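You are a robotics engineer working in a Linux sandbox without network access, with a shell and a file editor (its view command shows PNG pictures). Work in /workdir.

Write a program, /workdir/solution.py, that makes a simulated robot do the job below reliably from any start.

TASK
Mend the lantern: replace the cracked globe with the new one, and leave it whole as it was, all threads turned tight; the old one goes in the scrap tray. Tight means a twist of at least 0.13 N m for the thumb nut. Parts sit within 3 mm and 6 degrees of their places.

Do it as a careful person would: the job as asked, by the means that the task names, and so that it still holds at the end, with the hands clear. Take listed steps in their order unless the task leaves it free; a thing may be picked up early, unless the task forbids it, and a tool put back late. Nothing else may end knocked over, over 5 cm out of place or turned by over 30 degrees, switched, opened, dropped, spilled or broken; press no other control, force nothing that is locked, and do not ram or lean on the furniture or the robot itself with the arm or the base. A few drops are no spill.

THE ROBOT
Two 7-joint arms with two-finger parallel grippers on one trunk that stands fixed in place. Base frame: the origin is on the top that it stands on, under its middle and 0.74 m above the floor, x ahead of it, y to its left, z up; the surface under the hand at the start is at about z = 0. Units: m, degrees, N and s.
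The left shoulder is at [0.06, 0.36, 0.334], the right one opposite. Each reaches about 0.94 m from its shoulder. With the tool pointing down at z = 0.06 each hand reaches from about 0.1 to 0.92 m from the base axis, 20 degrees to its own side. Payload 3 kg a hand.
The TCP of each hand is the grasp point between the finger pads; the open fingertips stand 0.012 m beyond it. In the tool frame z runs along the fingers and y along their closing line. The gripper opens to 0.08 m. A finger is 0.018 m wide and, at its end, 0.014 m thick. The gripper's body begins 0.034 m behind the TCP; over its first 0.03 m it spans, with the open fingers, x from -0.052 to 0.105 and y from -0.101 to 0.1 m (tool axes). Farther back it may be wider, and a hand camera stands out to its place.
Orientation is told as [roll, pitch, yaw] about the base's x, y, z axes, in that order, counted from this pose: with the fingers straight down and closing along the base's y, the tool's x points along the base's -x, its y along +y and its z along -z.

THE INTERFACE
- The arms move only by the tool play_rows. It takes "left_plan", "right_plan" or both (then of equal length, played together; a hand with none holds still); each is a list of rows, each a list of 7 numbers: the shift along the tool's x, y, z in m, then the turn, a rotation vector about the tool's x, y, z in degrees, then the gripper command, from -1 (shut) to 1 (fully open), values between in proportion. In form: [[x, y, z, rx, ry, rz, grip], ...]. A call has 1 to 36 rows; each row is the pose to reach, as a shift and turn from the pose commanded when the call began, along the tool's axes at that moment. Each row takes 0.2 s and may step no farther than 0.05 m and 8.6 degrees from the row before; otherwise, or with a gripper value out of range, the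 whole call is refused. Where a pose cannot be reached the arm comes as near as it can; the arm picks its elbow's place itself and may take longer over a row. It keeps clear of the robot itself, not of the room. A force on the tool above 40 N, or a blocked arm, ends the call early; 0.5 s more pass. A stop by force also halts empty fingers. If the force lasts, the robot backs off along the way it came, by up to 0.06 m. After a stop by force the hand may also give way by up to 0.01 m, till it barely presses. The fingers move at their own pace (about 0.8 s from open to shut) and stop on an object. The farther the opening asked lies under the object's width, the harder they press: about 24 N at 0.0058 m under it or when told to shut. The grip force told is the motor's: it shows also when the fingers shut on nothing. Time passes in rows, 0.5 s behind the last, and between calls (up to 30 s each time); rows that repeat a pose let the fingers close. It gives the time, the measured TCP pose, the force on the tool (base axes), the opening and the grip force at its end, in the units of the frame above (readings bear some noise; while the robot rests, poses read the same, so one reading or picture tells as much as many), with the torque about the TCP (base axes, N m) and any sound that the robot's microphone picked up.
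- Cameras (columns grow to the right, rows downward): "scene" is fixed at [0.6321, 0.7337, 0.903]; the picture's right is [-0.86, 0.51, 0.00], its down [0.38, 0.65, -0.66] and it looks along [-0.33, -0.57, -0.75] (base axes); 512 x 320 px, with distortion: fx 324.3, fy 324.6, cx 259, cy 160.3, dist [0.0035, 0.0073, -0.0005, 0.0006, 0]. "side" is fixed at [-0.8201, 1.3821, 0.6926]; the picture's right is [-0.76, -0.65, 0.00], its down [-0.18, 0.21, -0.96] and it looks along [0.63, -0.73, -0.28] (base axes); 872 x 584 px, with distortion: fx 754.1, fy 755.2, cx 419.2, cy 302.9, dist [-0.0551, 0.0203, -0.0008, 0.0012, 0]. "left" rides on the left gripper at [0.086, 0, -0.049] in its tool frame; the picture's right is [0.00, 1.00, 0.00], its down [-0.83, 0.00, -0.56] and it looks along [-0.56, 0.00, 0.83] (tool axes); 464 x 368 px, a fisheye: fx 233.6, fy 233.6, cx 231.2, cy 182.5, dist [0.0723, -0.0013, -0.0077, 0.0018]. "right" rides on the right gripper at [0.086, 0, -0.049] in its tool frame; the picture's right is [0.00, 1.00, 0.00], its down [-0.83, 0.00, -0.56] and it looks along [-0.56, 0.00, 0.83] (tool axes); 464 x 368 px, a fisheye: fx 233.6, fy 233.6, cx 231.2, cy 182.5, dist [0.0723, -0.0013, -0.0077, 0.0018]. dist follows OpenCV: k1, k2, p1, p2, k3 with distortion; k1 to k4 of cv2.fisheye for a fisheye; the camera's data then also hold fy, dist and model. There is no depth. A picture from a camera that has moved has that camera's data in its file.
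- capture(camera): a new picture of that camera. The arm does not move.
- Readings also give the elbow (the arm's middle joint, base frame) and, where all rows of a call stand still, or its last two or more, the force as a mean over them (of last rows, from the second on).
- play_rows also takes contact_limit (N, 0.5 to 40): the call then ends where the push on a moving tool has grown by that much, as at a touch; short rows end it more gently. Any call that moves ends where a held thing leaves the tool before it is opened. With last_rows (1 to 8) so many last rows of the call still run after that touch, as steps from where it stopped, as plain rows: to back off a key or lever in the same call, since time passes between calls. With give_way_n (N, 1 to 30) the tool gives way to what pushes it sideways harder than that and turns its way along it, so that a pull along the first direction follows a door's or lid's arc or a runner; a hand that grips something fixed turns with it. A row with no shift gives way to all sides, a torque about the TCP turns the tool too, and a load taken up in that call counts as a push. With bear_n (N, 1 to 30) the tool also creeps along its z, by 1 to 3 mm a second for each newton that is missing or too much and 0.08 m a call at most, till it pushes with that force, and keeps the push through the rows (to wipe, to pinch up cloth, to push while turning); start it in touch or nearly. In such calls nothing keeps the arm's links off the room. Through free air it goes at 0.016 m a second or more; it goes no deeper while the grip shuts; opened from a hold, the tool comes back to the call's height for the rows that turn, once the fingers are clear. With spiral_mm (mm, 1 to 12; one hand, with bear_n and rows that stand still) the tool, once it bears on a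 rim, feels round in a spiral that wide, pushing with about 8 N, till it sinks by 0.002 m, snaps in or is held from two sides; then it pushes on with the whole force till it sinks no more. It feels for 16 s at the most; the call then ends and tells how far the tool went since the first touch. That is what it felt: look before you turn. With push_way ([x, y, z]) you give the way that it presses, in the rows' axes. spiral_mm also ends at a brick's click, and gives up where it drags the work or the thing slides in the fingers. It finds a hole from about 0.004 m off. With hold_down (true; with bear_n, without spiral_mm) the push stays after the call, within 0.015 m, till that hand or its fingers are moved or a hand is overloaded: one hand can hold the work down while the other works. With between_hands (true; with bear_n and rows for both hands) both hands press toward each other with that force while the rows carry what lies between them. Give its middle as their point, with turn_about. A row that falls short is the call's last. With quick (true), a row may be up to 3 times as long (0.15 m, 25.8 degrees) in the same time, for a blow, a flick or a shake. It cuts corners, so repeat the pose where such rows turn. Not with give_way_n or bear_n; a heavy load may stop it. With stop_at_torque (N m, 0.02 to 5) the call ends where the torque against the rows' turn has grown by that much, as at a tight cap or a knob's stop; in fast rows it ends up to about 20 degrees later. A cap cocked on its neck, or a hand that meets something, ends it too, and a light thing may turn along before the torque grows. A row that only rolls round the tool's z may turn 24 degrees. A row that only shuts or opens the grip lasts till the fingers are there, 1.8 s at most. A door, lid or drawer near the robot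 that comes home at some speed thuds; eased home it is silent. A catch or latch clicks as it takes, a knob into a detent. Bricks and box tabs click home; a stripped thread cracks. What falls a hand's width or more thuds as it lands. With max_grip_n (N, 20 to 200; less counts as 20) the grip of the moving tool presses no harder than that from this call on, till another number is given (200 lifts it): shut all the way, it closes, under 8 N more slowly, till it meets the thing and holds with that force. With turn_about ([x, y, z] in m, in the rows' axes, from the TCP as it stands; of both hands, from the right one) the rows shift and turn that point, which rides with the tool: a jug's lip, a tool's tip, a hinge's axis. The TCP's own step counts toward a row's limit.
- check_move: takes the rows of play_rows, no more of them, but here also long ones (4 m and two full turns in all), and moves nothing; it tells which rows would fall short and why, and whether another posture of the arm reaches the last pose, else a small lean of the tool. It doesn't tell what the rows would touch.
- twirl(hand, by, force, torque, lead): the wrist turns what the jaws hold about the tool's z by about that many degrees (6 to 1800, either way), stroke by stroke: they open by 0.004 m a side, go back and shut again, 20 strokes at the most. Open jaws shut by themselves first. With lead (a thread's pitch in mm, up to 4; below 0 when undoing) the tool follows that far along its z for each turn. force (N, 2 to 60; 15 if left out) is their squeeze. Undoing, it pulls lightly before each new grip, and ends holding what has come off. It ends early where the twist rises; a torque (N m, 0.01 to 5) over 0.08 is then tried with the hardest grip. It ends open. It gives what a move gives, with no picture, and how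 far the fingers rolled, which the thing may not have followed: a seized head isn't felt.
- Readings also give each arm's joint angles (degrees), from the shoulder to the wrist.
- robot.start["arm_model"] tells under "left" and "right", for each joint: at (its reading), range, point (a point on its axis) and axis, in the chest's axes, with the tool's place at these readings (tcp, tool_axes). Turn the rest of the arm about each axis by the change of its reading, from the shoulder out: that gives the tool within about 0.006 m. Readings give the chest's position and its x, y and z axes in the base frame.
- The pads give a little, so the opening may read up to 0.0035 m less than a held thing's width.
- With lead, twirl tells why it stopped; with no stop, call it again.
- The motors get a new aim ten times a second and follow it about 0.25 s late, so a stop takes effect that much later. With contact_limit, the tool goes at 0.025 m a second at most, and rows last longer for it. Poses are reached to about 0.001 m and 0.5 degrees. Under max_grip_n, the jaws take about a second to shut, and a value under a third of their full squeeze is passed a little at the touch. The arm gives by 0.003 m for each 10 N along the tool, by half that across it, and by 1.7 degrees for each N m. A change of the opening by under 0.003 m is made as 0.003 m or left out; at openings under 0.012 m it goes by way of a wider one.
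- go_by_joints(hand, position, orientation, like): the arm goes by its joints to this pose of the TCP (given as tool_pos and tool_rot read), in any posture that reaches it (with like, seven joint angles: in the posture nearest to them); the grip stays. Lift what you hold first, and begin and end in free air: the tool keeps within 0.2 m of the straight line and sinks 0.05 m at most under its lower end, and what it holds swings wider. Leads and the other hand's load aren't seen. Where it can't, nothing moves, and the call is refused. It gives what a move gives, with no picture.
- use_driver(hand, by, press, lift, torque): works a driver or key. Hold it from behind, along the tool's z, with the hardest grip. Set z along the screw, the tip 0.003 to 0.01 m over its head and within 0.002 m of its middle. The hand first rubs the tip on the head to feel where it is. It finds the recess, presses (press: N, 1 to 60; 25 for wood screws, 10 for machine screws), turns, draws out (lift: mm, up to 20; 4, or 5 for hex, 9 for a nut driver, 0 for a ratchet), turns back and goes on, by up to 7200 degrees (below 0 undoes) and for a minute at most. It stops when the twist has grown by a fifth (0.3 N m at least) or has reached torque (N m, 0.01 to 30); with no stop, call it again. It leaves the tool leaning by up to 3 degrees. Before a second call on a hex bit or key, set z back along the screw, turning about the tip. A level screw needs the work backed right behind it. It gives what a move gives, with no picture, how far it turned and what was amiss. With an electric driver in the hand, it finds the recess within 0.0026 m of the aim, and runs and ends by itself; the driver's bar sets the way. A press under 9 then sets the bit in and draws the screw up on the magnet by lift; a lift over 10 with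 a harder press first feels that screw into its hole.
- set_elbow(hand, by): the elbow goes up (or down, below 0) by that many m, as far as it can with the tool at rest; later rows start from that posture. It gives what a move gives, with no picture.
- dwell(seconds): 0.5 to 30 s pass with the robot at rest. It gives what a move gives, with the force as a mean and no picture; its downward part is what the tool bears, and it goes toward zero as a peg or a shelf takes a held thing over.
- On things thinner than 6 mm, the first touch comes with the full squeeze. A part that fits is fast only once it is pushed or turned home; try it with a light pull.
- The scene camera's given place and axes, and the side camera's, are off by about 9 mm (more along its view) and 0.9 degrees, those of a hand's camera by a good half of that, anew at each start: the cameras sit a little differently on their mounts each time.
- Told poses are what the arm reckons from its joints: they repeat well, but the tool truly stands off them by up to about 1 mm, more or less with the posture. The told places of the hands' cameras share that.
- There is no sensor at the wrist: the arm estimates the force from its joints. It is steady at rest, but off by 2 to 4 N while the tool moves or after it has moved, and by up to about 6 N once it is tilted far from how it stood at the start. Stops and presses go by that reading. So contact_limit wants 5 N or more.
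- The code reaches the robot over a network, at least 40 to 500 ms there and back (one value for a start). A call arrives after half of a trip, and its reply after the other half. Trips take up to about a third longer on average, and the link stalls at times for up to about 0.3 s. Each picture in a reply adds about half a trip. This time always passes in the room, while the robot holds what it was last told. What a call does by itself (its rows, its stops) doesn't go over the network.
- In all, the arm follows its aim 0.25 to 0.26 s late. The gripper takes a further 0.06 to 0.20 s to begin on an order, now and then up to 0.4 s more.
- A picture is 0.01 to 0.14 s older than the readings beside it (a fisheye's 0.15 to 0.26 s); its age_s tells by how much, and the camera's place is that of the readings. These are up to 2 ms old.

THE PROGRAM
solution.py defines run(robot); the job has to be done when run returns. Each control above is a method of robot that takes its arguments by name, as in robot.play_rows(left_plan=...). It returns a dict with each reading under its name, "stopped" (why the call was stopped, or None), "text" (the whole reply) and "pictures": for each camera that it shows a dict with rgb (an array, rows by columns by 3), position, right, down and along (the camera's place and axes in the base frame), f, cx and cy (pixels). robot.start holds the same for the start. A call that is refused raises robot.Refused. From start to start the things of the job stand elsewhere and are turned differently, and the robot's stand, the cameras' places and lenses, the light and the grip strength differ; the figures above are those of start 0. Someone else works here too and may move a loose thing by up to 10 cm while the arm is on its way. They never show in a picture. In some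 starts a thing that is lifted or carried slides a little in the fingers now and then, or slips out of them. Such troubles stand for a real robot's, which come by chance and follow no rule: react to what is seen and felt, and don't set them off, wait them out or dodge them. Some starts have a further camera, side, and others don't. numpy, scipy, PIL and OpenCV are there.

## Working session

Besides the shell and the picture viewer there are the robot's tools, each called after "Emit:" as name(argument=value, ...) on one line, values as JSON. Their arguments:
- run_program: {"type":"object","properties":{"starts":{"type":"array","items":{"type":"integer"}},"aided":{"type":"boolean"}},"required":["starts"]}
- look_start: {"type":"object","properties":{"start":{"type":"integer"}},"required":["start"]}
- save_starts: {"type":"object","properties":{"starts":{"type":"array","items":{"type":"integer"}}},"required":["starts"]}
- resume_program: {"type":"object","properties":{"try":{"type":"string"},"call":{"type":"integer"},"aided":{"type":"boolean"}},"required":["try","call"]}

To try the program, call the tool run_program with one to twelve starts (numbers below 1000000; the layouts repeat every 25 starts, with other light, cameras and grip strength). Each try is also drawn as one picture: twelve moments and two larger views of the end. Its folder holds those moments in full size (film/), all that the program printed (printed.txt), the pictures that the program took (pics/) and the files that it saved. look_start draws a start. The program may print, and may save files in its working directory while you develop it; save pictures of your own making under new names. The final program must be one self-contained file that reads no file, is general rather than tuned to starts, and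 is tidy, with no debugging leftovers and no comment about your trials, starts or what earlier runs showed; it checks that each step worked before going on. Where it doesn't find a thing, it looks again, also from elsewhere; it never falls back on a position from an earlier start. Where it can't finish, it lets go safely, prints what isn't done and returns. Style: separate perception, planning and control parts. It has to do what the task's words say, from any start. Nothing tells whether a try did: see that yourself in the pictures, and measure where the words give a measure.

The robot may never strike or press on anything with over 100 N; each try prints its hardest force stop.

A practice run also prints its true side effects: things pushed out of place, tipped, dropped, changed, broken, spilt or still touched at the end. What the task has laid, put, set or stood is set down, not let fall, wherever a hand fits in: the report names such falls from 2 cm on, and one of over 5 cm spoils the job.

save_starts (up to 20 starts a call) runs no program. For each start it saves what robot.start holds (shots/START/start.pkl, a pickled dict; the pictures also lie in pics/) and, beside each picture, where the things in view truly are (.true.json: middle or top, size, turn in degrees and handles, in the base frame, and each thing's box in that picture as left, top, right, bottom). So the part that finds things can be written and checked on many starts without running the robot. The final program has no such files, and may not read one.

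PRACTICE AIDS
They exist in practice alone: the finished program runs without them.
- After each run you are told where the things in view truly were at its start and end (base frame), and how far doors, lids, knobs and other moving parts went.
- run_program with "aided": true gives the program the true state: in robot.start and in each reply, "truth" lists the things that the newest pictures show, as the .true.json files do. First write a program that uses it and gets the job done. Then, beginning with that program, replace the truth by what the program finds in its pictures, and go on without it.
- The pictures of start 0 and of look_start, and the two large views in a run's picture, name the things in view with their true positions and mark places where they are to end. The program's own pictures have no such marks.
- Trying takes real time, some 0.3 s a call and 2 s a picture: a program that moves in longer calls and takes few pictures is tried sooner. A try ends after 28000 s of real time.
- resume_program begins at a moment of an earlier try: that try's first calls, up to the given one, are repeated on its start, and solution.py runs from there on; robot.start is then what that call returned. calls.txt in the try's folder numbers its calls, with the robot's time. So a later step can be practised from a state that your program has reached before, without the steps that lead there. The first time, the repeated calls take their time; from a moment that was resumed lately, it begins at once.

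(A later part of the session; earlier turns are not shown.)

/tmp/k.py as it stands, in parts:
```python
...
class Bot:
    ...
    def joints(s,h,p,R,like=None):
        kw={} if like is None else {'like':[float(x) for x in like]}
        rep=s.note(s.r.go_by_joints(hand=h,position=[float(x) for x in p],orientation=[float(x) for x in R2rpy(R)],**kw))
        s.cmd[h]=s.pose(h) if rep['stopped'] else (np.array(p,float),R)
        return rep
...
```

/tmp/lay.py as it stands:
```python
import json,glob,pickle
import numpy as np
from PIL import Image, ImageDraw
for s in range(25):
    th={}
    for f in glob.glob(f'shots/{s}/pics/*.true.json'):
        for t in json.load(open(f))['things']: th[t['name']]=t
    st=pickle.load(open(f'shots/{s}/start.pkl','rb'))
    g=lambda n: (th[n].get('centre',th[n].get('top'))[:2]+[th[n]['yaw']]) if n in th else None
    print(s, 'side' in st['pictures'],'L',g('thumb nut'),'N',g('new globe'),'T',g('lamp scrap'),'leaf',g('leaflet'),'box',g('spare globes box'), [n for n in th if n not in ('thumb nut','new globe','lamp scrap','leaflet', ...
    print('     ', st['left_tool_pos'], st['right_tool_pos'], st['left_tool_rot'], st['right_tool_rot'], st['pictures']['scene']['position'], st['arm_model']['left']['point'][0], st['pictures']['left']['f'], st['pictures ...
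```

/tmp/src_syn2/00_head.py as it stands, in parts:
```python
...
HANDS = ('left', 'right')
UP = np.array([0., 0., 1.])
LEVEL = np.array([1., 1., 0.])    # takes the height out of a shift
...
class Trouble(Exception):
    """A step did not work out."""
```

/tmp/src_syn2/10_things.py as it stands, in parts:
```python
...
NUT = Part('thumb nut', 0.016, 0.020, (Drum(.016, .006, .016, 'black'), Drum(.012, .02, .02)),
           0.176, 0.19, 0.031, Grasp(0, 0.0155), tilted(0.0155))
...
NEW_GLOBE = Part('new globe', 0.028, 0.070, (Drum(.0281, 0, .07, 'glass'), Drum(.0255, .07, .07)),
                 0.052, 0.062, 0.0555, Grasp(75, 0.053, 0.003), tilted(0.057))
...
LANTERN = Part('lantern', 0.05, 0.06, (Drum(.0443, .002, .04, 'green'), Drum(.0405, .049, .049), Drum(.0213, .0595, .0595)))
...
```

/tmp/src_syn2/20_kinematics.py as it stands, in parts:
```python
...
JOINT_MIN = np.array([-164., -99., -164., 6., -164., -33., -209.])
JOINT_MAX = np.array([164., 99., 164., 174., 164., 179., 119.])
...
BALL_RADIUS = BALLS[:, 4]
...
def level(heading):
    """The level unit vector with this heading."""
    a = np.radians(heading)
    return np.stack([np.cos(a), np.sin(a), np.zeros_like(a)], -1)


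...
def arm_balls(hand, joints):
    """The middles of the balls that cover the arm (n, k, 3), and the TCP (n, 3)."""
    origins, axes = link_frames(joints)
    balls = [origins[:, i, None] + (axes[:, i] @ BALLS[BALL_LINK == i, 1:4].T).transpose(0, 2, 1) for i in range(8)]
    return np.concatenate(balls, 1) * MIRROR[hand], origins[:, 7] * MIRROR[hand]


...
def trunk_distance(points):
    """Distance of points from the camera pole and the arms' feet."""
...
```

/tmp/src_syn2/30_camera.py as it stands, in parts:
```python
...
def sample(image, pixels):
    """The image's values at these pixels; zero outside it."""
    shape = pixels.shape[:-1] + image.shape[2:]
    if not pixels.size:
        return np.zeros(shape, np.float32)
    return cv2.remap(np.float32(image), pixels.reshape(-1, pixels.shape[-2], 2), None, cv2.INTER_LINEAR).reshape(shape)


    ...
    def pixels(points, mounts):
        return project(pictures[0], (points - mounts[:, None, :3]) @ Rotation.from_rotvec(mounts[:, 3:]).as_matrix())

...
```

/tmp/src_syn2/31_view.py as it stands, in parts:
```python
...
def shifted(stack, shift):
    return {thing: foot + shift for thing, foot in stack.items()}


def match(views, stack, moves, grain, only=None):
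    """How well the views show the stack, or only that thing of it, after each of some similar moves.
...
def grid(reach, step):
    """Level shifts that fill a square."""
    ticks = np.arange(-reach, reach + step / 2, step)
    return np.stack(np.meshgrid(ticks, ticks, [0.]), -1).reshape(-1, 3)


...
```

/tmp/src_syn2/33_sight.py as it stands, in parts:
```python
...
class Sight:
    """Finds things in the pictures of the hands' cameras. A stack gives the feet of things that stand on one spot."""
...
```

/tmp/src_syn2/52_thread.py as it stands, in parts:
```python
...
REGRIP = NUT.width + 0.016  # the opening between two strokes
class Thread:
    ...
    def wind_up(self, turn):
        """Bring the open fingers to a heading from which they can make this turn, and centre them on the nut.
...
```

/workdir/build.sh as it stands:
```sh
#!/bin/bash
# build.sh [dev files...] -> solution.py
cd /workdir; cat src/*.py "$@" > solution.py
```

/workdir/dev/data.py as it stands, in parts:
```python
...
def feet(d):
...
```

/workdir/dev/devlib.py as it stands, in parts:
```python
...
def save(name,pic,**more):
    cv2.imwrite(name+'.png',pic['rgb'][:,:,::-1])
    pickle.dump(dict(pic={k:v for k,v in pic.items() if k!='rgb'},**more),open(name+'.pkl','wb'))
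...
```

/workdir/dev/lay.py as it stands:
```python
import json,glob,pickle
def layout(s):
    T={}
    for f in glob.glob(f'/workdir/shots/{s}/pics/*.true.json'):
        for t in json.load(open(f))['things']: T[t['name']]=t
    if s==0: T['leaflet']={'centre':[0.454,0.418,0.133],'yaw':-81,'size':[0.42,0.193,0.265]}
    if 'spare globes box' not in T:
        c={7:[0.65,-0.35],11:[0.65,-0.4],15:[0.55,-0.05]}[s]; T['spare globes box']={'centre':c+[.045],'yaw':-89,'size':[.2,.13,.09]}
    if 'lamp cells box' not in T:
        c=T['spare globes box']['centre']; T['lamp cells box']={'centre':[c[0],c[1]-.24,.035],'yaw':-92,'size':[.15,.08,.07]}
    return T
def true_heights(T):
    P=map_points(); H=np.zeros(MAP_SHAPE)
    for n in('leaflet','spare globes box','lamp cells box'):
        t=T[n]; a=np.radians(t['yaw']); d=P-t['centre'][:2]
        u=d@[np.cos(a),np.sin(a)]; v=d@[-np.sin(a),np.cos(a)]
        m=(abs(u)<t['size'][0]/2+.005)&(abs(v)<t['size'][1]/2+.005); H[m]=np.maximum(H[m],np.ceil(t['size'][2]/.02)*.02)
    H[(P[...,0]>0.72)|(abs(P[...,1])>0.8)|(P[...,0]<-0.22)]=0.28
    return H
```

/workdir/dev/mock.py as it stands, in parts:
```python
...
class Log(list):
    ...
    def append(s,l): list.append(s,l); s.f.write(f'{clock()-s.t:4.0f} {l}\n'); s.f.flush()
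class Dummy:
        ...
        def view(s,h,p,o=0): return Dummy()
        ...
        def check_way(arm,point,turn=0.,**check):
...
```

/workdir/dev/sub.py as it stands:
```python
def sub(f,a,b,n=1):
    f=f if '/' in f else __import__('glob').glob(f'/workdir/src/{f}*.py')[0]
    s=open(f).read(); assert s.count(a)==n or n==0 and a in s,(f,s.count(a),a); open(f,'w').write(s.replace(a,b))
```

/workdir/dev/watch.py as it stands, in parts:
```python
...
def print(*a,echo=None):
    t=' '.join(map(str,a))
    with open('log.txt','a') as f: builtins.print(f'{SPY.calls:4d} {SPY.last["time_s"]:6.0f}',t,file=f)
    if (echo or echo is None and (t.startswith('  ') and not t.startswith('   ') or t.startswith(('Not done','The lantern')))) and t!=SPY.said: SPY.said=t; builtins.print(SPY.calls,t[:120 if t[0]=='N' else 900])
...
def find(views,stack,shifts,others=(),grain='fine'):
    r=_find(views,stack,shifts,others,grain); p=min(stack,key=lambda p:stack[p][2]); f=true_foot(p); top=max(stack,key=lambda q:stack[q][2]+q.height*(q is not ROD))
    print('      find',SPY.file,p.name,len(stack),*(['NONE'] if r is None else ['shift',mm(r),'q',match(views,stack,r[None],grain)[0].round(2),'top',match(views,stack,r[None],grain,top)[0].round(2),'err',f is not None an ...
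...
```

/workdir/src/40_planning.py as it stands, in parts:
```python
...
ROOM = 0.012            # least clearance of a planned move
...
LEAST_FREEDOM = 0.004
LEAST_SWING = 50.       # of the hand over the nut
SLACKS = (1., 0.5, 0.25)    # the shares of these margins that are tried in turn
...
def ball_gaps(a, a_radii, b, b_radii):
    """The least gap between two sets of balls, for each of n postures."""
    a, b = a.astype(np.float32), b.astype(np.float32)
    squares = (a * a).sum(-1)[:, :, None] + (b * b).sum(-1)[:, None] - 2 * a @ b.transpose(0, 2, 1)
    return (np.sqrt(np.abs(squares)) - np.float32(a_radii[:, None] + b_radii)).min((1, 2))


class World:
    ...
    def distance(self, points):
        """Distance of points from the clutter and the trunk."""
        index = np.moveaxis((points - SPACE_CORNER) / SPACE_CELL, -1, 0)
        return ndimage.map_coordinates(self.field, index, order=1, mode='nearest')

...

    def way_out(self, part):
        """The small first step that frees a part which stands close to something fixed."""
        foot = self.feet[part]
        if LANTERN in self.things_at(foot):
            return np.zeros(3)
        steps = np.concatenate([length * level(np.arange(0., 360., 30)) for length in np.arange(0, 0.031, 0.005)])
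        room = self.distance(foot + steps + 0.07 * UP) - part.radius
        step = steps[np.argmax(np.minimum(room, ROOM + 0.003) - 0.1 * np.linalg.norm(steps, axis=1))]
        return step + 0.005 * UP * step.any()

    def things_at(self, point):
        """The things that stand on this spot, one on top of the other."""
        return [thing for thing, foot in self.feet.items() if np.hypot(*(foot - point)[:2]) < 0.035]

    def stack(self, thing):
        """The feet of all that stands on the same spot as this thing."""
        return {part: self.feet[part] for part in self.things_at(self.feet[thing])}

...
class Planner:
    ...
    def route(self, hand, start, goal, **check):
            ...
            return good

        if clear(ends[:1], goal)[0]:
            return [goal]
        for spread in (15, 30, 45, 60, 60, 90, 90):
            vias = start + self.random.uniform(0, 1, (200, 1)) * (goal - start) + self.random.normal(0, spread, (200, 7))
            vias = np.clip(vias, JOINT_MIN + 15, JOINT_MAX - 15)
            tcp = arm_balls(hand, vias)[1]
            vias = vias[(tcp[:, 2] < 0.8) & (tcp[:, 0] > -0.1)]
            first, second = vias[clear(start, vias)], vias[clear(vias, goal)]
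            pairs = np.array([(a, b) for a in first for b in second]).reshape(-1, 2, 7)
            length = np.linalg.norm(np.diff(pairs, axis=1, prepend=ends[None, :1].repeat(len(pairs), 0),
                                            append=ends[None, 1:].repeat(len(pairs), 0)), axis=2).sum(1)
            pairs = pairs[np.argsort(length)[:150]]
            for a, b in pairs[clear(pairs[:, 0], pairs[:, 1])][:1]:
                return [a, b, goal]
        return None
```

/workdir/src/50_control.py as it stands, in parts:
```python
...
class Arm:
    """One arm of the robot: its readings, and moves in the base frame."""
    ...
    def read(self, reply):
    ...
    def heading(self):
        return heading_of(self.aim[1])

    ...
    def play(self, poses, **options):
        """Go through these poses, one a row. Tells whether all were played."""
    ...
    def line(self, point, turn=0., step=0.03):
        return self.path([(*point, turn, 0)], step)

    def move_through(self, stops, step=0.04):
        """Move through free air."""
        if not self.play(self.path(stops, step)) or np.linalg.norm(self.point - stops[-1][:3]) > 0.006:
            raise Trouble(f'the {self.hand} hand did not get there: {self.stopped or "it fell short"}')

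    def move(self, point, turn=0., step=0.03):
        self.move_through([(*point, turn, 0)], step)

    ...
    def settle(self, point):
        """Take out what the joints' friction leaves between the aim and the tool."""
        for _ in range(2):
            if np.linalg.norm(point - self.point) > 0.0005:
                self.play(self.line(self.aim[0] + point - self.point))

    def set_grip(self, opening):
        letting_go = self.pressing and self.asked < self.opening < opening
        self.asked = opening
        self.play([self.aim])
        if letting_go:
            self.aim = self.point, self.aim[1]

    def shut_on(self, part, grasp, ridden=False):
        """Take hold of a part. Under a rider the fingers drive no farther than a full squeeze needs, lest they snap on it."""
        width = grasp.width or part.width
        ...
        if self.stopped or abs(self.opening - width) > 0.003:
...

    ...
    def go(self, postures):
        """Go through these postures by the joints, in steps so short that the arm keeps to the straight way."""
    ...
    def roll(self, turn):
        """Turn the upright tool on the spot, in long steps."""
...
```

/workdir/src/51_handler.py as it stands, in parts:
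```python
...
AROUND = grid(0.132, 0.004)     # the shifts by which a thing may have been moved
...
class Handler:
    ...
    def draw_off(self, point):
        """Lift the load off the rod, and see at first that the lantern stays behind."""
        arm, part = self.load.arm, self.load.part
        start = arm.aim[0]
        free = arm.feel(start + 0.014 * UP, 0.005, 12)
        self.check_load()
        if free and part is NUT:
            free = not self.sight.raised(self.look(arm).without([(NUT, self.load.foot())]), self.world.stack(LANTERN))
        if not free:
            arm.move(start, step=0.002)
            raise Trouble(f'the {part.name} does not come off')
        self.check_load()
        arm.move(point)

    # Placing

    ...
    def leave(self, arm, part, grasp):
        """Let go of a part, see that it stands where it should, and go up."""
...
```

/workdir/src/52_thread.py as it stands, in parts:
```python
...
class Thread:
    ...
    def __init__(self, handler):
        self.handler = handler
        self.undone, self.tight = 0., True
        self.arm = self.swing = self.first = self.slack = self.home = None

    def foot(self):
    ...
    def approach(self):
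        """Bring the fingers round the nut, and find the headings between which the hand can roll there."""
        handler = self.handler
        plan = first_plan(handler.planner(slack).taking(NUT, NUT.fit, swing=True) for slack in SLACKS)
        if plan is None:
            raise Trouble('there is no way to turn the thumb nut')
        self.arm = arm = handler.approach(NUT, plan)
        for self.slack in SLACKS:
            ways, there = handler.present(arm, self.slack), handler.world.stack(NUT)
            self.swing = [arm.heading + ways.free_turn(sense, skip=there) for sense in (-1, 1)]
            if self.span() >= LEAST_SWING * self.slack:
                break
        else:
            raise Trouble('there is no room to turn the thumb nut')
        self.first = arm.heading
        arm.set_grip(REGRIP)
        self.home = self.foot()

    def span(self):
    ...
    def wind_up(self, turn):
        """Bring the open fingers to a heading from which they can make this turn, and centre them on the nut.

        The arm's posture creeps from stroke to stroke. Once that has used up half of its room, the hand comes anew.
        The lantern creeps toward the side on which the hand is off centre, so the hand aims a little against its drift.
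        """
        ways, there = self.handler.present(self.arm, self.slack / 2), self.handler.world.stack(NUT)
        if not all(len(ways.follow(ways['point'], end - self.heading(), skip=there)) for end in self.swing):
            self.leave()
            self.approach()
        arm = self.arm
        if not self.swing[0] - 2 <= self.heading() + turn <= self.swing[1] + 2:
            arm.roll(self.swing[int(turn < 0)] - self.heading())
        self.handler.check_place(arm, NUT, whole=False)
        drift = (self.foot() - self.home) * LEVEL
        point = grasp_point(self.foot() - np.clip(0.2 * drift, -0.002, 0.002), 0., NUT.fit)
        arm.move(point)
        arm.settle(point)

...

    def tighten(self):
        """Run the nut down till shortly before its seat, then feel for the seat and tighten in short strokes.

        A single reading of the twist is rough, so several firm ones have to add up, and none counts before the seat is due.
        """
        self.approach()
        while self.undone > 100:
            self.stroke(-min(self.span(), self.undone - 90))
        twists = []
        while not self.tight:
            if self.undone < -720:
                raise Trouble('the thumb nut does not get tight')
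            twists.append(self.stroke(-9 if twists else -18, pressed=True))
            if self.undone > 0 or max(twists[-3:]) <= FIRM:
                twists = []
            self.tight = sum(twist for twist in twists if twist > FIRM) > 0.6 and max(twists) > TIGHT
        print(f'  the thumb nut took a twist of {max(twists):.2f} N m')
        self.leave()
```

```bash
cd /workdir/dev; python3 - <<'E'
from sub import sub
sub('40','''    def way_out(self, part):
        """The small first step that frees a part which stands close to something fixed."""
        foot = self.feet[part]
        if LANTERN in self.things_at(foot):
            return np.zeros(3)
        steps = np.concatenate([length * level(np.arange(0., 360., 30)) for length in np.arange(0, 0.031, 0.005)])
        room = self.distance(foot + steps + 0.07 * UP) - part.radius
        step = steps[np.argmax(np.minimum(room, ROOM + 0.003) - 0.1 * np.linalg.norm(steps, axis=1))]
        return step + 0.005 * UP * step.any()
''','''    def step_clear(self, thing, foot):
        """The small step that a thing needs if it stands here, close to something fixed."""
        steps = np.concatenate([length * level(np.arange(0., 360., 30)) for length in np.arange(0, 0.031, 0.005)])
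        room = self.distance(foot + steps + 0.07 * UP) - thing.radius
        return steps[np.argmax(np.minimum(room, ROOM + 0.003) - 0.1 * np.linalg.norm(steps, axis=1))]

    def way_out(self, part):
        """The first step of a part that is taken up."""
        foot = self.feet[part]
        step = self.step_clear(part, foot) * (LANTERN not in self.things_at(foot))
        return step + 0.005 * UP * step.any()

    def way_back(self, place):
        """The shift that the lantern needs if it has crept well away from this place, or up to the robot."""
        foot = self.feet[LANTERN]
        if 0.025 < np.linalg.norm(place - foot) < 0.06:
            return place + self.step_clear(LANTERN, place) - foot
        return self.step_clear(LANTERN, foot) * (trunk_distance(foot) < LANTERN.radius + ROOM)
''')
sub('40','''            vias = vias[(tcp[:, 2] < 0.8) & (tcp[:, 0] > -0.1)]
''','''            vias = vias[(tcp[:, 2] < 0.8) & (tcp[:, 0] > -0.1) & (vias[:, 3] > LEAST_BEND)]
''')
sub('40','''LEAST_SWING = 50. ''','''LEAST_BEND = 40.        # of the elbow on a detour
LEAST_SWING = 50. ''')
sub('52','''        self.arm = self.swing = self.first = self.slack = self.home = None
''','''        self.arm = self.swing = self.first = self.slack = None
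        self.places = []    # where the lantern stood each time that a hand came to the nut
''')
sub('52','''        self.home = self.foot()
''','''        self.places.append(handler.world.feet[LANTERN])
''')
sub('52','''        drift = (self.foot() - self.home) * LEVEL
''','''        drift = (self.foot() - self.places[-1]) * LEVEL
''')
sub('52','''        arm.move(point)
        arm.settle(point)
''','''        arm.play(arm.line(point))
        arm.settle(point)
        if np.linalg.norm(arm.point - point) > 0.004:
            raise Trouble(f'the {arm.hand} hand does not get round the thumb nut')
''')
sub('52','''    def tighten(self):
''','''    def set_back(self):
        """If the lantern has crept too far, lift it by its nut just clear of the table, and put it back."""
        self.arm.roll(self.first - self.heading())
        self.wind_up(0)
        arm, world = self.arm, self.handler.world
        start, shift = arm.aim[0], world.way_back(self.places[0])
        if shift.any():
            print('set the lantern back')
            self.handler.check_way(arm, start + shift, skip=world.stack(NUT))
            arm.shut_on(NUT, NUT.fit)
            arm.move_through([(*start + step, 0, 0) for step in (0.008 * UP, shift + 0.008 * UP, shift - 0.002 * UP)], 0.003)
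            arm.set_grip(REGRIP)
            world.feet |= shifted(world.stack(LANTERN), shift)

    def tighten(self):
''')
sub('52','''N m')
        self.leave()
''','''N m')
        self.set_back()
        self.leave()
''')
E
grep -n "\.home\|thread\.\(first\|arm\)" *.py | cut -c1-140 | head; cat mock.py | head -120
```

```text
# kinematic mock of the robot with a true-state Sight; python3 mock.py seed noise starts...
import glob,sys,json,pickle,traceback,builtins
exec(''.join(open(f).read() for f in sorted(glob.glob('/workdir/src/*.py'))))
exec(open('lay.py').read().split('def true_heights')[0])
MAPS=pickle.load(open('maps.pkl','rb'))
import types; clock=time.time; time=types.SimpleNamespace(sleep=lambda s:0)
def true_map(T):
    P=map_points(); H=np.zeros(MAP_SHAPE)
    for n in('leaflet','spare globes box','lamp cells box'):
        t=T[n]; a=np.radians(t['yaw']); d=P[...,:2]-t['centre'][:2]; u=d@[np.cos(a),np.sin(a)]; v=d@[-np.sin(a),np.cos(a)]
        m=(abs(u)<t['size'][0]/2+.005)&(abs(v)<t['size'][1]/2+.005); h=np.full(MAP_SHAPE,.12)
        if n=='leaflet': h=np.clip((v+.11)*3,0.04,.28)
        H[m]=np.maximum(H[m],np.ceil(h[m]/.02)*.02)
    top=(P[...,0]<.7)&(P[...,0]>-.12)&(P[...,1]<.7)&(P[...,1]>min(-.45,T.get('scrap tray',T.get('lamp scrap')).get('centre',T.get('lamp scrap',{}).get('top'))[1]-.17)); H[~top]=np.maximum(H[~top],.06); return H,top
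class Mock:
    class Refused(Exception): pass
    def __init__(s,n,rng,noise):
        k,n=n,n%25; s.T=T=layout(n); s.rng=rng; s.noise=noise; s.map=MAPS.get(n) or true_map(T); st=pickle.load(open(f'/workdir/shots/{n}/start.pkl','rb'))
        s.q={h:np.array(st[h+'_joint angles']) for h in HANDS}; s.op={h:.08 for h in HANDS}; s.cmd={h:tool_pose(h,s.q[h]) for h in HANDS}
        L=np.r_[T['thumb nut']['centre'][:2],0]; s.feet={p:L+p.seat*UP for p in WHOLE}; s.feet[NEW_GLOBE]=np.r_[T['new globe']['centre'][:2],0]
        t=T.get('scrap tray'); s.feet[TRAY]=np.r_[(t['centre'] if t else T['lamp scrap']['top'])[:2],0]
        if k>=25:
            r=np.random.default_rng(k); W=World(*s.map); d=lambda a,b:np.linalg.norm((a-b)[:2]); foot=lambda p:min(d(p,ARM_FOOT*m) for m in MIRROR.values()); cl=lambda p:W.distance(p[None]+.03*UP)[0]
            for _ in range(100000):
                L,G,Y=(s.feet[p]+r.normal(0,.055,3)*LEVEL for p in (LANTERN,NEW_GLOBE,TRAY))
                if (d(L,G)>.105 and d(L,Y)>.16 and d(G,Y)>.16 and foot(L)>.155 and foot(G)>.13 and foot(Y)>.185 and cl(L)>.07 and cl(G)>.04 and cl(Y)>.085
                    and d(L,0*L)>.15 and d(G,0*G)>.1 and min(L[0],G[0])>.02 and Y[0]>.1): break
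            s.feet={p:L+p.seat*UP for p in WHOLE}|{NEW_GLOBE:G,TRAY:Y}; s.where=[v[:2].round(2).tolist() for v in (L,G,Y)]
        s.held={}; s.undone=-25; s.tz=0; s.t=0; s.start=s.reply(); s.moved=s.slipped=False; s.calls=0
    def reply(s,stop=None):
        r={'stopped':stop,'text':''}
        for h in HANDS:
            p,A=tool_pose(h,s.q[h]); r.update({h+'_tool_pos':p,h+'_tool_rot':Rotation.from_matrix(A@FINGERS_DOWN).as_euler('xyz',degrees=True),h+'_joint angles':s.q[h].copy(),h+'_contact_force':[0,0,0],h+'_torque':[0,0,s.tz],h+'_opening':s.op[h]})
        return r
    def capture(s,camera): return {'pictures':{camera:{'hand':camera}}}
    def go_by_joints(s,hand,position,orientation,like): s.q[hand]=np.array(like); s.cmd[hand]=tool_pose(hand,s.q[hand]); s.t+=2; return s.reply()
    def floor(s,p,f):
        near=lambda q:q not in s.held and np.hypot(*(f-s.feet[q])[:2])<.007
        if near(LANTERN): return p.seat+(p is NUT)*LEAD*np.clip(s.undone,0,THREAD)
        if p is REFLECTOR and near(OLD_GLOBE): return .063
        return TRAY_FLOOR*(np.hypot(*(f-s.feet[TRAY])[:2])<.04)
    def play_rows(s,left_plan=None,right_plan=None,contact_limit=None,**k):
        h='left' if left_plan else 'right'; o,A=s.cmd[h]; s.t+=.6; last=np.zeros(7); assert 0<len(left_plan or right_plan)<37
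        for r in np.array(left_plan or right_plan):
            s.t+=.2; p=o+A@r[:3]; B=A@Rotation.from_rotvec(r[3:6],degrees=True).as_matrix(); B0=s.cmd[h][1]
            d=Rotation.from_matrix(B0.T@B).as_rotvec(degrees=True); assert np.linalg.norm(p-s.cmd[h][0])<.0501 and (np.linalg.norm(d)<8.6 or abs(d[2])<24 and np.linalg.norm(d[:2])<.01 and np.linalg.norm(p-s.cmd[h][0])<1e-5),(r,d)
            want=(r[6]+1)*.04; stop=None
            if s.held and want>.01:
                q=next(iter(s.held)); dz=s.floor(q,s.feet[q])-s.feet[q][2]
                if dz<-.003: print('   [drop]',q.name,dz)
                for x in s.held: s.feet[x]=s.feet[x]+dz*UP
                s.held={}; s.tz=0
            if not s.held:
                s.op[h]=want
                for q,f in s.feet.items():
                    if want<.01 and q.fit and np.hypot(*(p-f)[:2])<.006 and any(abs(p[2]-f[2]-g.height)<.002 for g in (q.fit,)+q.loose) and not(q is OLD_GLOBE and np.hypot(*(s.feet[GUARD]-f)[:2])<.01):
                        s.held={x:s.feet[x]-p for x in [q]+[REFLECTOR]*bool(q is OLD_GLOBE and np.hypot(*(s.feet[REFLECTOR]-f)[:2])<.01)}; s.op[h]=q.width; s.z0=f[2]; break
            if s.held:
                q=next(iter(s.held)); f=p+s.held[q]; fl=s.floor(q,f)
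                if q is NUT and fl>.1 and f[2]<.185: s.undone=min(THREAD,s.undone-d[2]); s.tz=.012*min(max(-s.undone,0),20)*np.sign(d[2]) if abs(d[2])>.1 else s.tz
                if f[2]<fl-1e-4 and contact_limit: p=p+(fl-f[2])*UP; stop='touch'
                for x,e in s.held.items(): s.feet[x]=p+e
                if s.noise and not s.slipped and f[2]>s.z0+.03 and s.rng.random()<.01:
                    s.slipped=True; print('   [slip]',q.name)
                    for x,e in s.held.items(): s.feet[x]=p+e+(fl-f[2])*UP
                    s.held={}; s.op[h]=0; stop='the held thing left the tool'
            j,miss,_=solve_ik(h,s.q[h][None],p[None],B[None],6); s.q[h]=j[0]; s.cmd[h]=(p,B)
            if miss[0]>.003: print('   [short]',miss)
            if stop: return s.reply(stop)
        return s.reply()
class Log(list):
    def __init__(s,f): s.f=open(f,'w'); s.t=clock()
    def append(s,l): list.append(s,l); s.f.write(f'{clock()-s.t:4.0f} {l}\n'); s.f.flush()
class Dummy:
    def without(s,p): return s
def patch(M):
    global table_top,clutter_heights,Sight,covered,edge_density
    edge_density=lambda v,t:0*map_points()[...,0]
    covered=lambda v,a:np.array(list(M.feet.values()))*LEVEL
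    table_top=lambda v:M.map[1]; clutter_heights=lambda v,t,f:M.map[0]
    class S:
        def __init__(s,p): pass
        def view(s,h,p,o=0): return Dummy()
        def search(s,v,st,a,o): p=next(iter(st)); return (M.feet[p]-st[p])*LEVEL
        def find(s,v,st,sh,o=(),g=0):
            p=min(st,key=lambda p:st[p][2])
            if M.noise and not M.moved and not M.held and M.rng.random()<(.002 if NUT in st and LANTERN in st else .06):
                W=World(*M.map).changed(M.feet); here=W.things_at(M.feet[p]); big=max(here,key=lambda p:p.radius)
                for _ in range(50):
                    d=M.rng.uniform(.04,.1)*level(M.rng.uniform(0,360)); f=M.feet[p]+d
                    if W.distance(f[None]*LEVEL+.03*UP)[0]>big.radius+.01 and all(np.hypot(*(f-g)[:2])>big.radius+q.radius+.02 for q,g in W.others(here)):
                        for q in here: M.feet[q]=M.feet[q]+d
                        M.moved=True; print('   [moved]',p.name,f.round(2)); break
            d=(M.feet[p]-st[p])*LEVEL; return d if abs(d).max()<.13 else None
        def shows(s,v,st,p): return np.linalg.norm(M.feet[p]-st[p])<.005
        def find_fallen(s,v,p,pl,le,g): return [(1,np.r_[M.feet[p],0,0])] if p in M.feet and le==0 and len(pl) and np.linalg.norm(pl-M.feet[p],axis=1).min()<.01 else []
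        def raised(s,v,st): return M.undone<THREAD
        def hold(s,v,st): p=next(iter(st)); return M.feet[p]-st[p],0.
    Sight=S
if __name__=='__main__':
    seed,noise=int(sys.argv[1]),int(sys.argv[2])
    for n in map(int,sys.argv[3:]):
        log=Log(f'/workdir/pics/mock_{seed}_{n}.txt'); print=lambda *a:log.append(' '.join(map(str,a))); M=Mock(n,np.random.default_rng(seed*100+n),noise); patch(M); t=clock()
        job=Job(M); job.handler.random=np.random.default_rng(seed); mp=Handler.take
        def take(part,plan): log.append(f'   {plan.hand} tilt {plan.grasp.tilt} hd {plan.heading} goal {plan.goal.round(2)} merit {plan.merit:.1f}'); mp(job.handler,part,plan)
        def carry(way): log.append(f'   merit high {way["high"]} turn {way["turn"]} effort {way["effort"]:.1f}'); Handler.carry(job.handler,way)
        job.handler.carry=carry
        def check_way(arm,point,turn=0.,**check):
            try: Handler.check_way(job.handler,arm,point,turn,**check)
            except Trouble:
                q=arm.joints[None]; W=job.handler.world
                for sh in np.linspace(0,1,5):
                    q,miss,fr=solve_ik(arm.hand,q,(arm.aim[0]+sh*(point-arm.aim[0]))[None],tool_axes(np.array([arm.heading+sh*turn]),np.array([arm.tilt])),2)
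                    b=arm_balls(arm.hand,q)[0][0]; d=(W.distance(b)-BALL_RADIUS)[4:]
                    log.append(f'   merit why {q.round()} miss {miss.round(4)} free {fr.round(4)} jr {joint_room(q).round()} room {W.clearance(arm.hand,q,**check).round(4)} field {d.min():.3f}@{d.argmin()+4} nothings {W.clearance(arm.hand,q,skip=list(W.feet)).round(4)}')
                log.append(f'   merit by {[x.name for x in traceback.extract_stack()][-5:]} {job.handler.attempt and job.handler.attempt[1].entry.round()}')
                raise
        job.handler.check_way=check_way
        job.handler.take=take
        try: job.run()
```

Emit:
resume_program(try="068_start1030", call=593)

```text
start 1030: the program ran to its end; ended at 924 s after 0 calls; force stops 0; side effects: none; picture: runs/074_start1030/film.png
truly, at the start (base frame, m): lantern base middle [0.286, 0.316, 0.095], turned -99.0 degrees; new globe middle [0.224, 0.132, 0.035], turned 171.0 degrees; lantern reflector middle [0.286, 0.319, 0.126], turned -99.0 degrees; wire guard middle [0.286, 0.319, 0.101], turned -99.0 degrees; lantern hood middle [0.286, 0.319, 0.158], turned -99.0 degrees; thumb nut middle [0.286, 0.319, 0.186], turned -99.0 degrees; cracked globe middle [0.286, 0.319, 0.087], turned -99.0 degrees; lamp scrap top [0.194, -0.158, 0.004], turned -65.0 degrees; leaflet middle [0.524, 0.435, 0.133], turned -77.0 degrees; spare globes box middle [0.65, 0.0, 0.045], turned -89.0 degrees
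truly, at the end (base frame, m): lantern base middle [0.275, 0.322, 0.095], turned -105.0 degrees; new globe middle [0.276, 0.325, 0.087], turned 155.0 degrees; wire guard middle [0.276, 0.325, 0.101], turned -107.0 degrees; lantern hood middle [0.276, 0.325, 0.158], turned -106.0 degrees; thumb nut middle [0.276, 0.324, 0.186], turned 120.0 degrees; cracked globe middle [0.196, -0.156, 0.039], turned -105.0 degrees; lamp scrap top [0.194, -0.158, 0.004], turned -65.0 degrees
{'stopped': None, 'time_s': 923.6}
[ 26.5  31.9 117.7  17.4 -58.2 160.5 -63.9] freedom [0.0032] to trunk 0.254 to left arm [0.421]
[ 27  37  98  40 -48 132 -86] freedom [0.0164] to trunk 0.262 to left arm [0.253]
[  28.6   45.7   81.    59.3  -49.3  103.4 -107.3] freedom [0.0578] to trunk 0.253 to left arm [0.153]
```

```bash
cd /workdir; cat > dev/e81.py <<'E'

def run(robot):
    arm=Arm(robot,'right'); q0=arm.joints.copy()
    for via in ([25.6,29,115,21,-48,160,-65],[26.5,31.9,117.7,21,-58,160.5,-64],[25.6,29,115,42,-48,160,-65]):
        for q in (via,q0):
            try: arm.go([np.array(q,float)]); print('ok',np.round(q),arm.joints,arm.force)
            except Trouble as t: print(t,np.round(q),arm.joints,arm.force)
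E
./build.sh dev/e81.py
```

```text
(no output)
```

Emit:
resume_program(try="068_start1030", call=590)

```text
start 1030: the program ran to its end; ended at 936 s after 12 calls; force stops 0; side effects: none; picture: runs/075_start1030/film.png
truly, at the start (base frame, m): lantern base middle [0.286, 0.316, 0.095], turned -99.0 degrees; new globe middle [0.224, 0.132, 0.035], turned 171.0 degrees; lantern reflector middle [0.286, 0.319, 0.126], turned -99.0 degrees; wire guard middle [0.286, 0.319, 0.101], turned -99.0 degrees; lantern hood middle [0.286, 0.319, 0.158], turned -99.0 degrees; thumb nut middle [0.286, 0.319, 0.186], turned -99.0 degrees; cracked globe middle [0.286, 0.319, 0.087], turned -99.0 degrees; lamp scrap top [0.194, -0.158, 0.004], turned -65.0 degrees; leaflet middle [0.524, 0.435, 0.133], turned -77.0 degrees; spare globes box middle [0.65, 0.0, 0.045], turned -89.0 degrees
truly, at the end (base frame, m): lantern base middle [0.275, 0.322, 0.095], turned -105.0 degrees; new globe middle [0.276, 0.325, 0.087], turned 155.0 degrees; wire guard middle [0.276, 0.325, 0.101], turned -107.0 degrees; lantern hood middle [0.276, 0.325, 0.158], turned -106.0 degrees; thumb nut middle [0.276, 0.324, 0.186], turned 120.0 degrees; cracked globe middle [0.196, -0.156, 0.039], turned -105.0 degrees; lamp scrap top [0.194, -0.158, 0.004], turned -65.0 degrees
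ok [ 26.  29. 115.  21. -48. 160. -65.] [ 26.2  27.4 108.8  19.8 -44.5 159.7 -67.5] [-0.4 -0.8  1.1]
ok [  29.   46.   81.   59.  -49.  103. -107.] [  28.8   45.5   80.5   59.2  -49.1  103.4 -107.3] [-0.8  0.1  1.1]
ok [ 26.  32. 118.  21. -58. 160. -64.] [ 27.7  30.5 112.2  19.1 -55.5 160.3 -66.2] [-0.8 -1.7  1. ]
ok [  29.   46.   81.   59.  -49.  103. -107.] [  28.8   45.4   80.4   59.2  -48.9  103.4 -107.5] [-1.3  0.4 -0.3]
ok [ 26.  29. 115.  42. -48. 160. -65.] [ 22.4  26.9 112.6  43.3 -44.5 158.2 -67. ] [-0.7 -0.6  2.6]
ok [  29.   46.   81.   59.  -49.  103. -107.] [  29.    45.6   80.6   58.9  -49.1  103.6 -107.4] [-2.4 -1.2  1. ]
```

```bash
cd /workdir; cat > dev/e81.py <<'E'

def run(robot):
    arm=Arm(robot,'right'); q=arm.joints; b=arm_balls('right',q)[0][0]
    print(robot.start['text'][:60].replace('\n',' '),q,arm.point,arm.force,arm.torque,robot.start['chest axes'])
    print('trunk',(trunk_distance(b)-BALL_RADIUS)[9:].min().round(3),'left',ball_gaps(b[None],BALL_RADIUS,arm_balls('left',robot.start['left_joint angles'])[0],BALL_RADIUS).round(3),'own',ball_gaps(b[None,33:],BALL_RADIUS[33:],b[None,:24],BALL_RADIUS[:24]).round(3))
E
./build.sh dev/e81.py
```

```text
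(no output)
```

Emit:
resume_program(try="068_start1030", call=593)

```text
start 1030: the program ran to its end; ended at 924 s after 0 calls; force stops 0; side effects: none; picture: runs/076_start1030/film.png
truly, at the start (base frame, m): lantern base middle [0.286, 0.316, 0.095], turned -99.0 degrees; new globe middle [0.224, 0.132, 0.035], turned 171.0 degrees; lantern reflector middle [0.286, 0.319, 0.126], turned -99.0 degrees; wire guard middle [0.286, 0.319, 0.101], turned -99.0 degrees; lantern hood middle [0.286, 0.319, 0.158], turned -99.0 degrees; thumb nut middle [0.286, 0.319, 0.186], turned -99.0 degrees; cracked globe middle [0.286, 0.319, 0.087], turned -99.0 degrees; lamp scrap top [0.194, -0.158, 0.004], turned -65.0 degrees; leaflet middle [0.524, 0.435, 0.133], turned -77.0 degrees; spare globes box middle [0.65, 0.0, 0.045], turned -89.0 degrees
truly, at the end (base frame, m): lantern base middle [0.275, 0.322, 0.095], turned -105.0 degrees; new globe middle [0.276, 0.325, 0.087], turned 155.0 degrees; wire guard middle [0.276, 0.325, 0.101], turned -107.0 degrees; lantern hood middle [0.276, 0.325, 0.158], turned -106.0 degrees; thumb nut middle [0.276, 0.324, 0.186], turned 120.0 degrees; cracked globe middle [0.196, -0.156, 0.039], turned -105.0 degrees; lamp scrap top [0.194, -0.158, 0.004], turned -65.0 degrees
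time_s: 923.6 left_tool_pos: [0.0443, 0.7971, 0.408] left_to [ -8.4  15.   88.3  19.9 -59.5 155.4 -69.5] [ 0.3615 -0.2438  0.8114] [-0.2 -0.6  1.4] [-0.05 -0.26  0.02] [[1.0, -0.0001, 0.0], [0.0001, 1.0, 0.0], [0.0, 0.0, 1.0]]
trunk 0.268 left [0.459] own [0.015]
```

Emit:
resume_program(try="068_start1030", call=591)

```text
start 1030: the program ran to its end; ended at 920 s after 0 calls; force stops 0; side effects: none; picture: runs/077_start1030/film.png
truly, at the start (base frame, m): lantern base middle [0.286, 0.316, 0.095], turned -99.0 degrees; new globe middle [0.224, 0.132, 0.035], turned 171.0 degrees; lantern reflector middle [0.286, 0.319, 0.126], turned -99.0 degrees; wire guard middle [0.286, 0.319, 0.101], turned -99.0 degrees; lantern hood middle [0.286, 0.319, 0.158], turned -99.0 degrees; thumb nut middle [0.286, 0.319, 0.186], turned -99.0 degrees; cracked globe middle [0.286, 0.319, 0.087], turned -99.0 degrees; lamp scrap top [0.194, -0.158, 0.004], turned -65.0 degrees; leaflet middle [0.524, 0.435, 0.133], turned -77.0 degrees; spare globes box middle [0.65, 0.0, 0.045], turned -89.0 degrees
truly, at the end (base frame, m): lantern base middle [0.275, 0.322, 0.095], turned -105.0 degrees; new globe middle [0.276, 0.325, 0.087], turned 155.0 degrees; wire guard middle [0.276, 0.325, 0.101], turned -107.0 degrees; lantern hood middle [0.276, 0.325, 0.158], turned -106.0 degrees; thumb nut middle [0.276, 0.324, 0.186], turned 120.0 degrees; cracked globe middle [0.196, -0.156, 0.039], turned -105.0 degrees; lamp scrap top [0.194, -0.158, 0.004], turned -65.0 degrees
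time_s: 920.4 left_tool_pos: [0.0444, 0.7971, 0.408] left_to [ 24.9  38.6  99.6  40.7 -50.7 130.8 -84.6] [0.2836 0.1309 0.6733] [-0.1 -0.9 -0.7] [-0.06  0.02 -0.24] [[1.0, -0.0001, 0.0], [0.0001, 1.0, 0.0], [0.0, 0.0, 1.0]]
trunk 0.267 left [0.272] own [0.051]
```

```bash
cd /workdir/dev; python3 - <<'E'
from sub import sub
sub('40',''' & (vias[:, 3] > LEAST_BEND)]''',''']''')
sub('40','''LEAST_BEND = 40.        # of the elbow on a detour
''','')
sub('40','''            vias = np.clip(vias, JOINT_MIN + 15, JOINT_MAX - 15)
''','''            vias = np.clip(vias, DETOUR_MIN, DETOUR_MAX)
''')
sub('40','''LEAST_FREEDOM = 0.004
''','''DETOUR_MIN = JOINT_MIN + [15, 15, 15, 35, 15, 15, 15]    # a detour does not stretch the elbow
DETOUR_MAX = JOINT_MAX - [15, 15, 15, 15, 15, 35, 15]    # or fold the hand against the forearm
LEAST_FREEDOM = 0.004
''')
E
cd ..; ./build.sh; cat > dev/br.py <<'E'
import glob,json,sys
exec(''.join(open(f).read() for f in sorted(glob.glob('/workdir/src/*.py'))))
def load(f):
    d=json.load(open(f+'.json')); d={k:(np.array(v) if isinstance(v,list) else v) for k,v in d.items()}; d['rgb']=cv2.imread(f+'.png')[:,:,::-1].copy(); return d
def sight_of(run):
    fs=sorted((f[:-4] for f in glob.glob(f'/workdir/runs/{run}/pics/*.png') if '/000_' not in f),key=lambda f:int(f.split('/')[-1].split('_')[0]))
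    pics={h:[load(f) for f in fs[:8] if f.endswith(h)] for h in HANDS}
    return Sight(pics),fs
if __name__=='__main__':
    S,fs=sight_of('068_start1026'); tiles=[]
    for n in ('080_right','058_right','114_left','054_right'):
        p=load('/workdir/runs/068_start1026/pics/'+n); v=S.view(n[4:],p); im=cv2.resize(p['rgb'][:,:,::-1],None,fx=2,fy=2)
        for z,c in ((.1,(0,255,255)),):
            P=np.array([(x,y,z) for x,y in((.066,.033),(.066,-.033),(-.1,-.033),(-.1,.033))]); Q=np.concatenate([np.linspace(P[i],P[(i+1)%4],10) for i in range(4)])
            cv2.polylines(im,[np.int32(v.pixels(Q)*2)],True,c,1)
        c=np.int32(v.pixels(np.array([[.03,0,.1]]))[0]*2); x,y=np.clip(c-200,0,[928-400,736-400]); tiles.append(im[y:y+400,x:x+400])
    cv2.imwrite('/workdir/pics/br.png',np.hstack(tiles))
E
cd dev; python3 br.py
```

```text
(no output)
```

View /workdir/pics/br.png

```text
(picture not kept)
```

```bash
cd /workdir/dev; cat > br2.py <<'E'
from br import *
def show(run,foot,lo,hi):
    S,fs=sight_of(run); out=[]
    for f in fs:
        n=int(f.split('/')[-1].split('_')[0])
        if lo<n<hi:
            v=S.view(f.split('_')[-1],load(f)); st={NEW_GLOBE:np.array(foot)}
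            if np.linalg.norm(v.tcp[:2]-foot[:2])>.09: continue
            g=grid(.006,.001); sc=match([v],st,g,'fine'); t=time.time(); r=S.find([v],st,AROUND)
            out.append(f'{n}:{sc.max():.2f}'+('-' if r is None else str((r[:2]*1e3).round().astype(int))))
    print(run,' '.join(out),round(time.time()-t,2))
show('068_start1026',[.098,-.007,0],50,140)
show('068_start1025',[.224,.122,0],200,330)
E
python3 br2.py
python3 - <<'E'
from sub import sub
sub('31','''SPACING = {'fine': 0.018, 'coarse': 0.035}    # radians between the points of an outline
''','''SPACING = {'fine': 0.018, 'coarse': 0.035}    # radians between the points of an outline
BRACKET = (0.077, 0.032, 0.095)               # half length, half width and height of the plate under the camera pole
''')
sub('31','''    def sort_colours(self, table_hue):
''','''    def under_bracket(self, points):
        """Which of the points are hidden by the bracket of the camera pole."""
        share = np.clip((BRACKET[2] - points[..., 2]) / np.maximum(self.eye[2] - points[..., 2], 1e-6), 0, 1)
        x, y = (np.abs(points[..., axis] + share * (self.eye[axis] - points[..., axis])) for axis in (0, 1))
        return (share > 0) & (x < BRACKET[0]) & (y < BRACKET[1])

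    def sort_colours(self, table_hue):
''')
sub('31','''        return rating, sample(self.clear, pixels)
''','''        return rating, sample(self.clear, pixels) * ~self.under_bracket(points)
''')
E
python3 br2.py
```

```text
068_start1026 52:0.30- 54:0.39[3 1] 58:0.69[1 2] 62:0.31- 64:0.36[2 0] 68:0.70[1 2] 78:0.36[2 1] 80:0.21- 84:0.40[2 1] 87:0.71[1 2] 98:0.47[2 1] 100:0.28- 104:0.40[0 0] 107:0.45[-1  1] 112:0.51[2 1] 114:0.29- 118:0.38[1 0] 121:0.43[-1  1] 134:0.48[2 1] 136:0.41[2 0] 0.21
068_start1025 317:0.40[-2  1] 319:0.33- 322:0.48[4 3] 325:0.55[-1  5] 0.12
068_start1026 52:0.34[8 0] 54:0.74[2 1] 58:0.69[1 2] 62:0.35[ 9 -1] 64:0.71[2 0] 68:0.70[1 2] 78:0.34[8 0] 80:0.33[2 0] 84:0.71[2 1] 87:0.71[1 2] 98:0.31- 100:0.36[0 1] 104:0.39[-79  16] 107:0.45[-105   21] 112:0.34- 114:0.35[1 1] 118:0.40[1 0] 121:0.43[-105   22] 134:0.33- 136:0.32[2 0] 0.18
068_start1025 317:0.40[-2  1] 319:0.33- 322:0.48[4 3] 325:0.55[-1  5] 0.13
```

```bash
cd /workdir/dev; python3 - <<'E'
from sub import sub
sub('31','''        return rating, sample(self.clear, pixels) * ~self.under_bracket(points)
''','''        rating[self.under_bracket(points)] = UNDECIDED
        return rating, sample(self.clear, pixels)
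''')
sub('31','''BRACKET = (0.077''','''UNDECIDED = 0.35                              # the rating of a point that tells neither for nor against a match
BRACKET = (0.077''')
sub('33','''    """Which of the places are not taken by the other things, which are listed with their feet."""
    free = np.ones(len(places), bool)
''','''    """Which of the places are not taken by the robot or the other things, which are listed with their feet."""
    free = trunk_distance(places * LEVEL) > 0
''')
E
for u in 0.35 0.45; do sed -i "s/^UNDECIDED = [0-9.]* /UNDECIDED = $u /" ../src/31_view.py; python3 br2.py | head -1; done; grep -c "new globe is not to be seen" ../runs/0[456]*_start{126,301,1001,1026}/printed.txt 2>/dev/null
```

```text
068_start1026 52:0.43[3 1] 54:0.55[2 1] 58:0.69[1 2] 62:0.45[2 1] 64:0.53[2 0] 68:0.70[1 2] 78:0.44[2 1] 80:0.41[2 0] 84:0.53[2 1] 87:0.71[1 2] 98:0.41[2 1] 100:0.42[1 1] 104:0.40[0 0] 107:0.44[-1  1] 112:0.43[2 1] 114:0.42[1 1] 118:0.40[1 0] 121:0.43[-1  1] 134:0.42[2 1] 136:0.40[2 0] 0.16
068_start1026 52:0.50[3 1] 54:0.60[2 1] 58:0.69[1 2] 62:0.52[2 1] 64:0.58[2 0] 68:0.70[1 2] 78:0.50[2 1] 80:0.49[2 0] 84:0.59[2 1] 87:0.71[1 2] 98:0.47[2 1] 100:0.50[1 1] 104:0.47[0 0] 107:0.45[-1  1] 112:0.50[2 1] 114:0.50[1 1] 118:0.46[1 0] 121:0.43[-72  -7] 134:0.49[2 1] 136:0.48[2 0] 0.17
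../runs/044_start126/printed.txt:0
../runs/056_start301/printed.txt:0
../runs/058_start1001/printed.txt:0
../runs/068_start1026/printed.txt:5
```

```bash
cd /workdir; python3 - <<'E'
from PIL import Image, ImageDraw
import glob
r='runs/068_start1025/pics/'
fs=[f for f in sorted(glob.glob(r+'*.png'),key=lambda f:int(f.split('/')[-1].split('_')[0])) if 305<int(f.split('/')[-1].split('_')[0])<365][:12]
W,H=348,276
m=Image.new('RGB',(W*4,H*3))
for i,f in enumerate(fs):
    im=Image.open(f).convert('RGB').resize((W,H)); ImageDraw.Draw(im).text((4,4),f.split('/')[-1],fill='yellow'); m.paste(im,(i%4*W,i//4*H))
m.save('pics/m1025.png')
E
```

```text
(no output)
```

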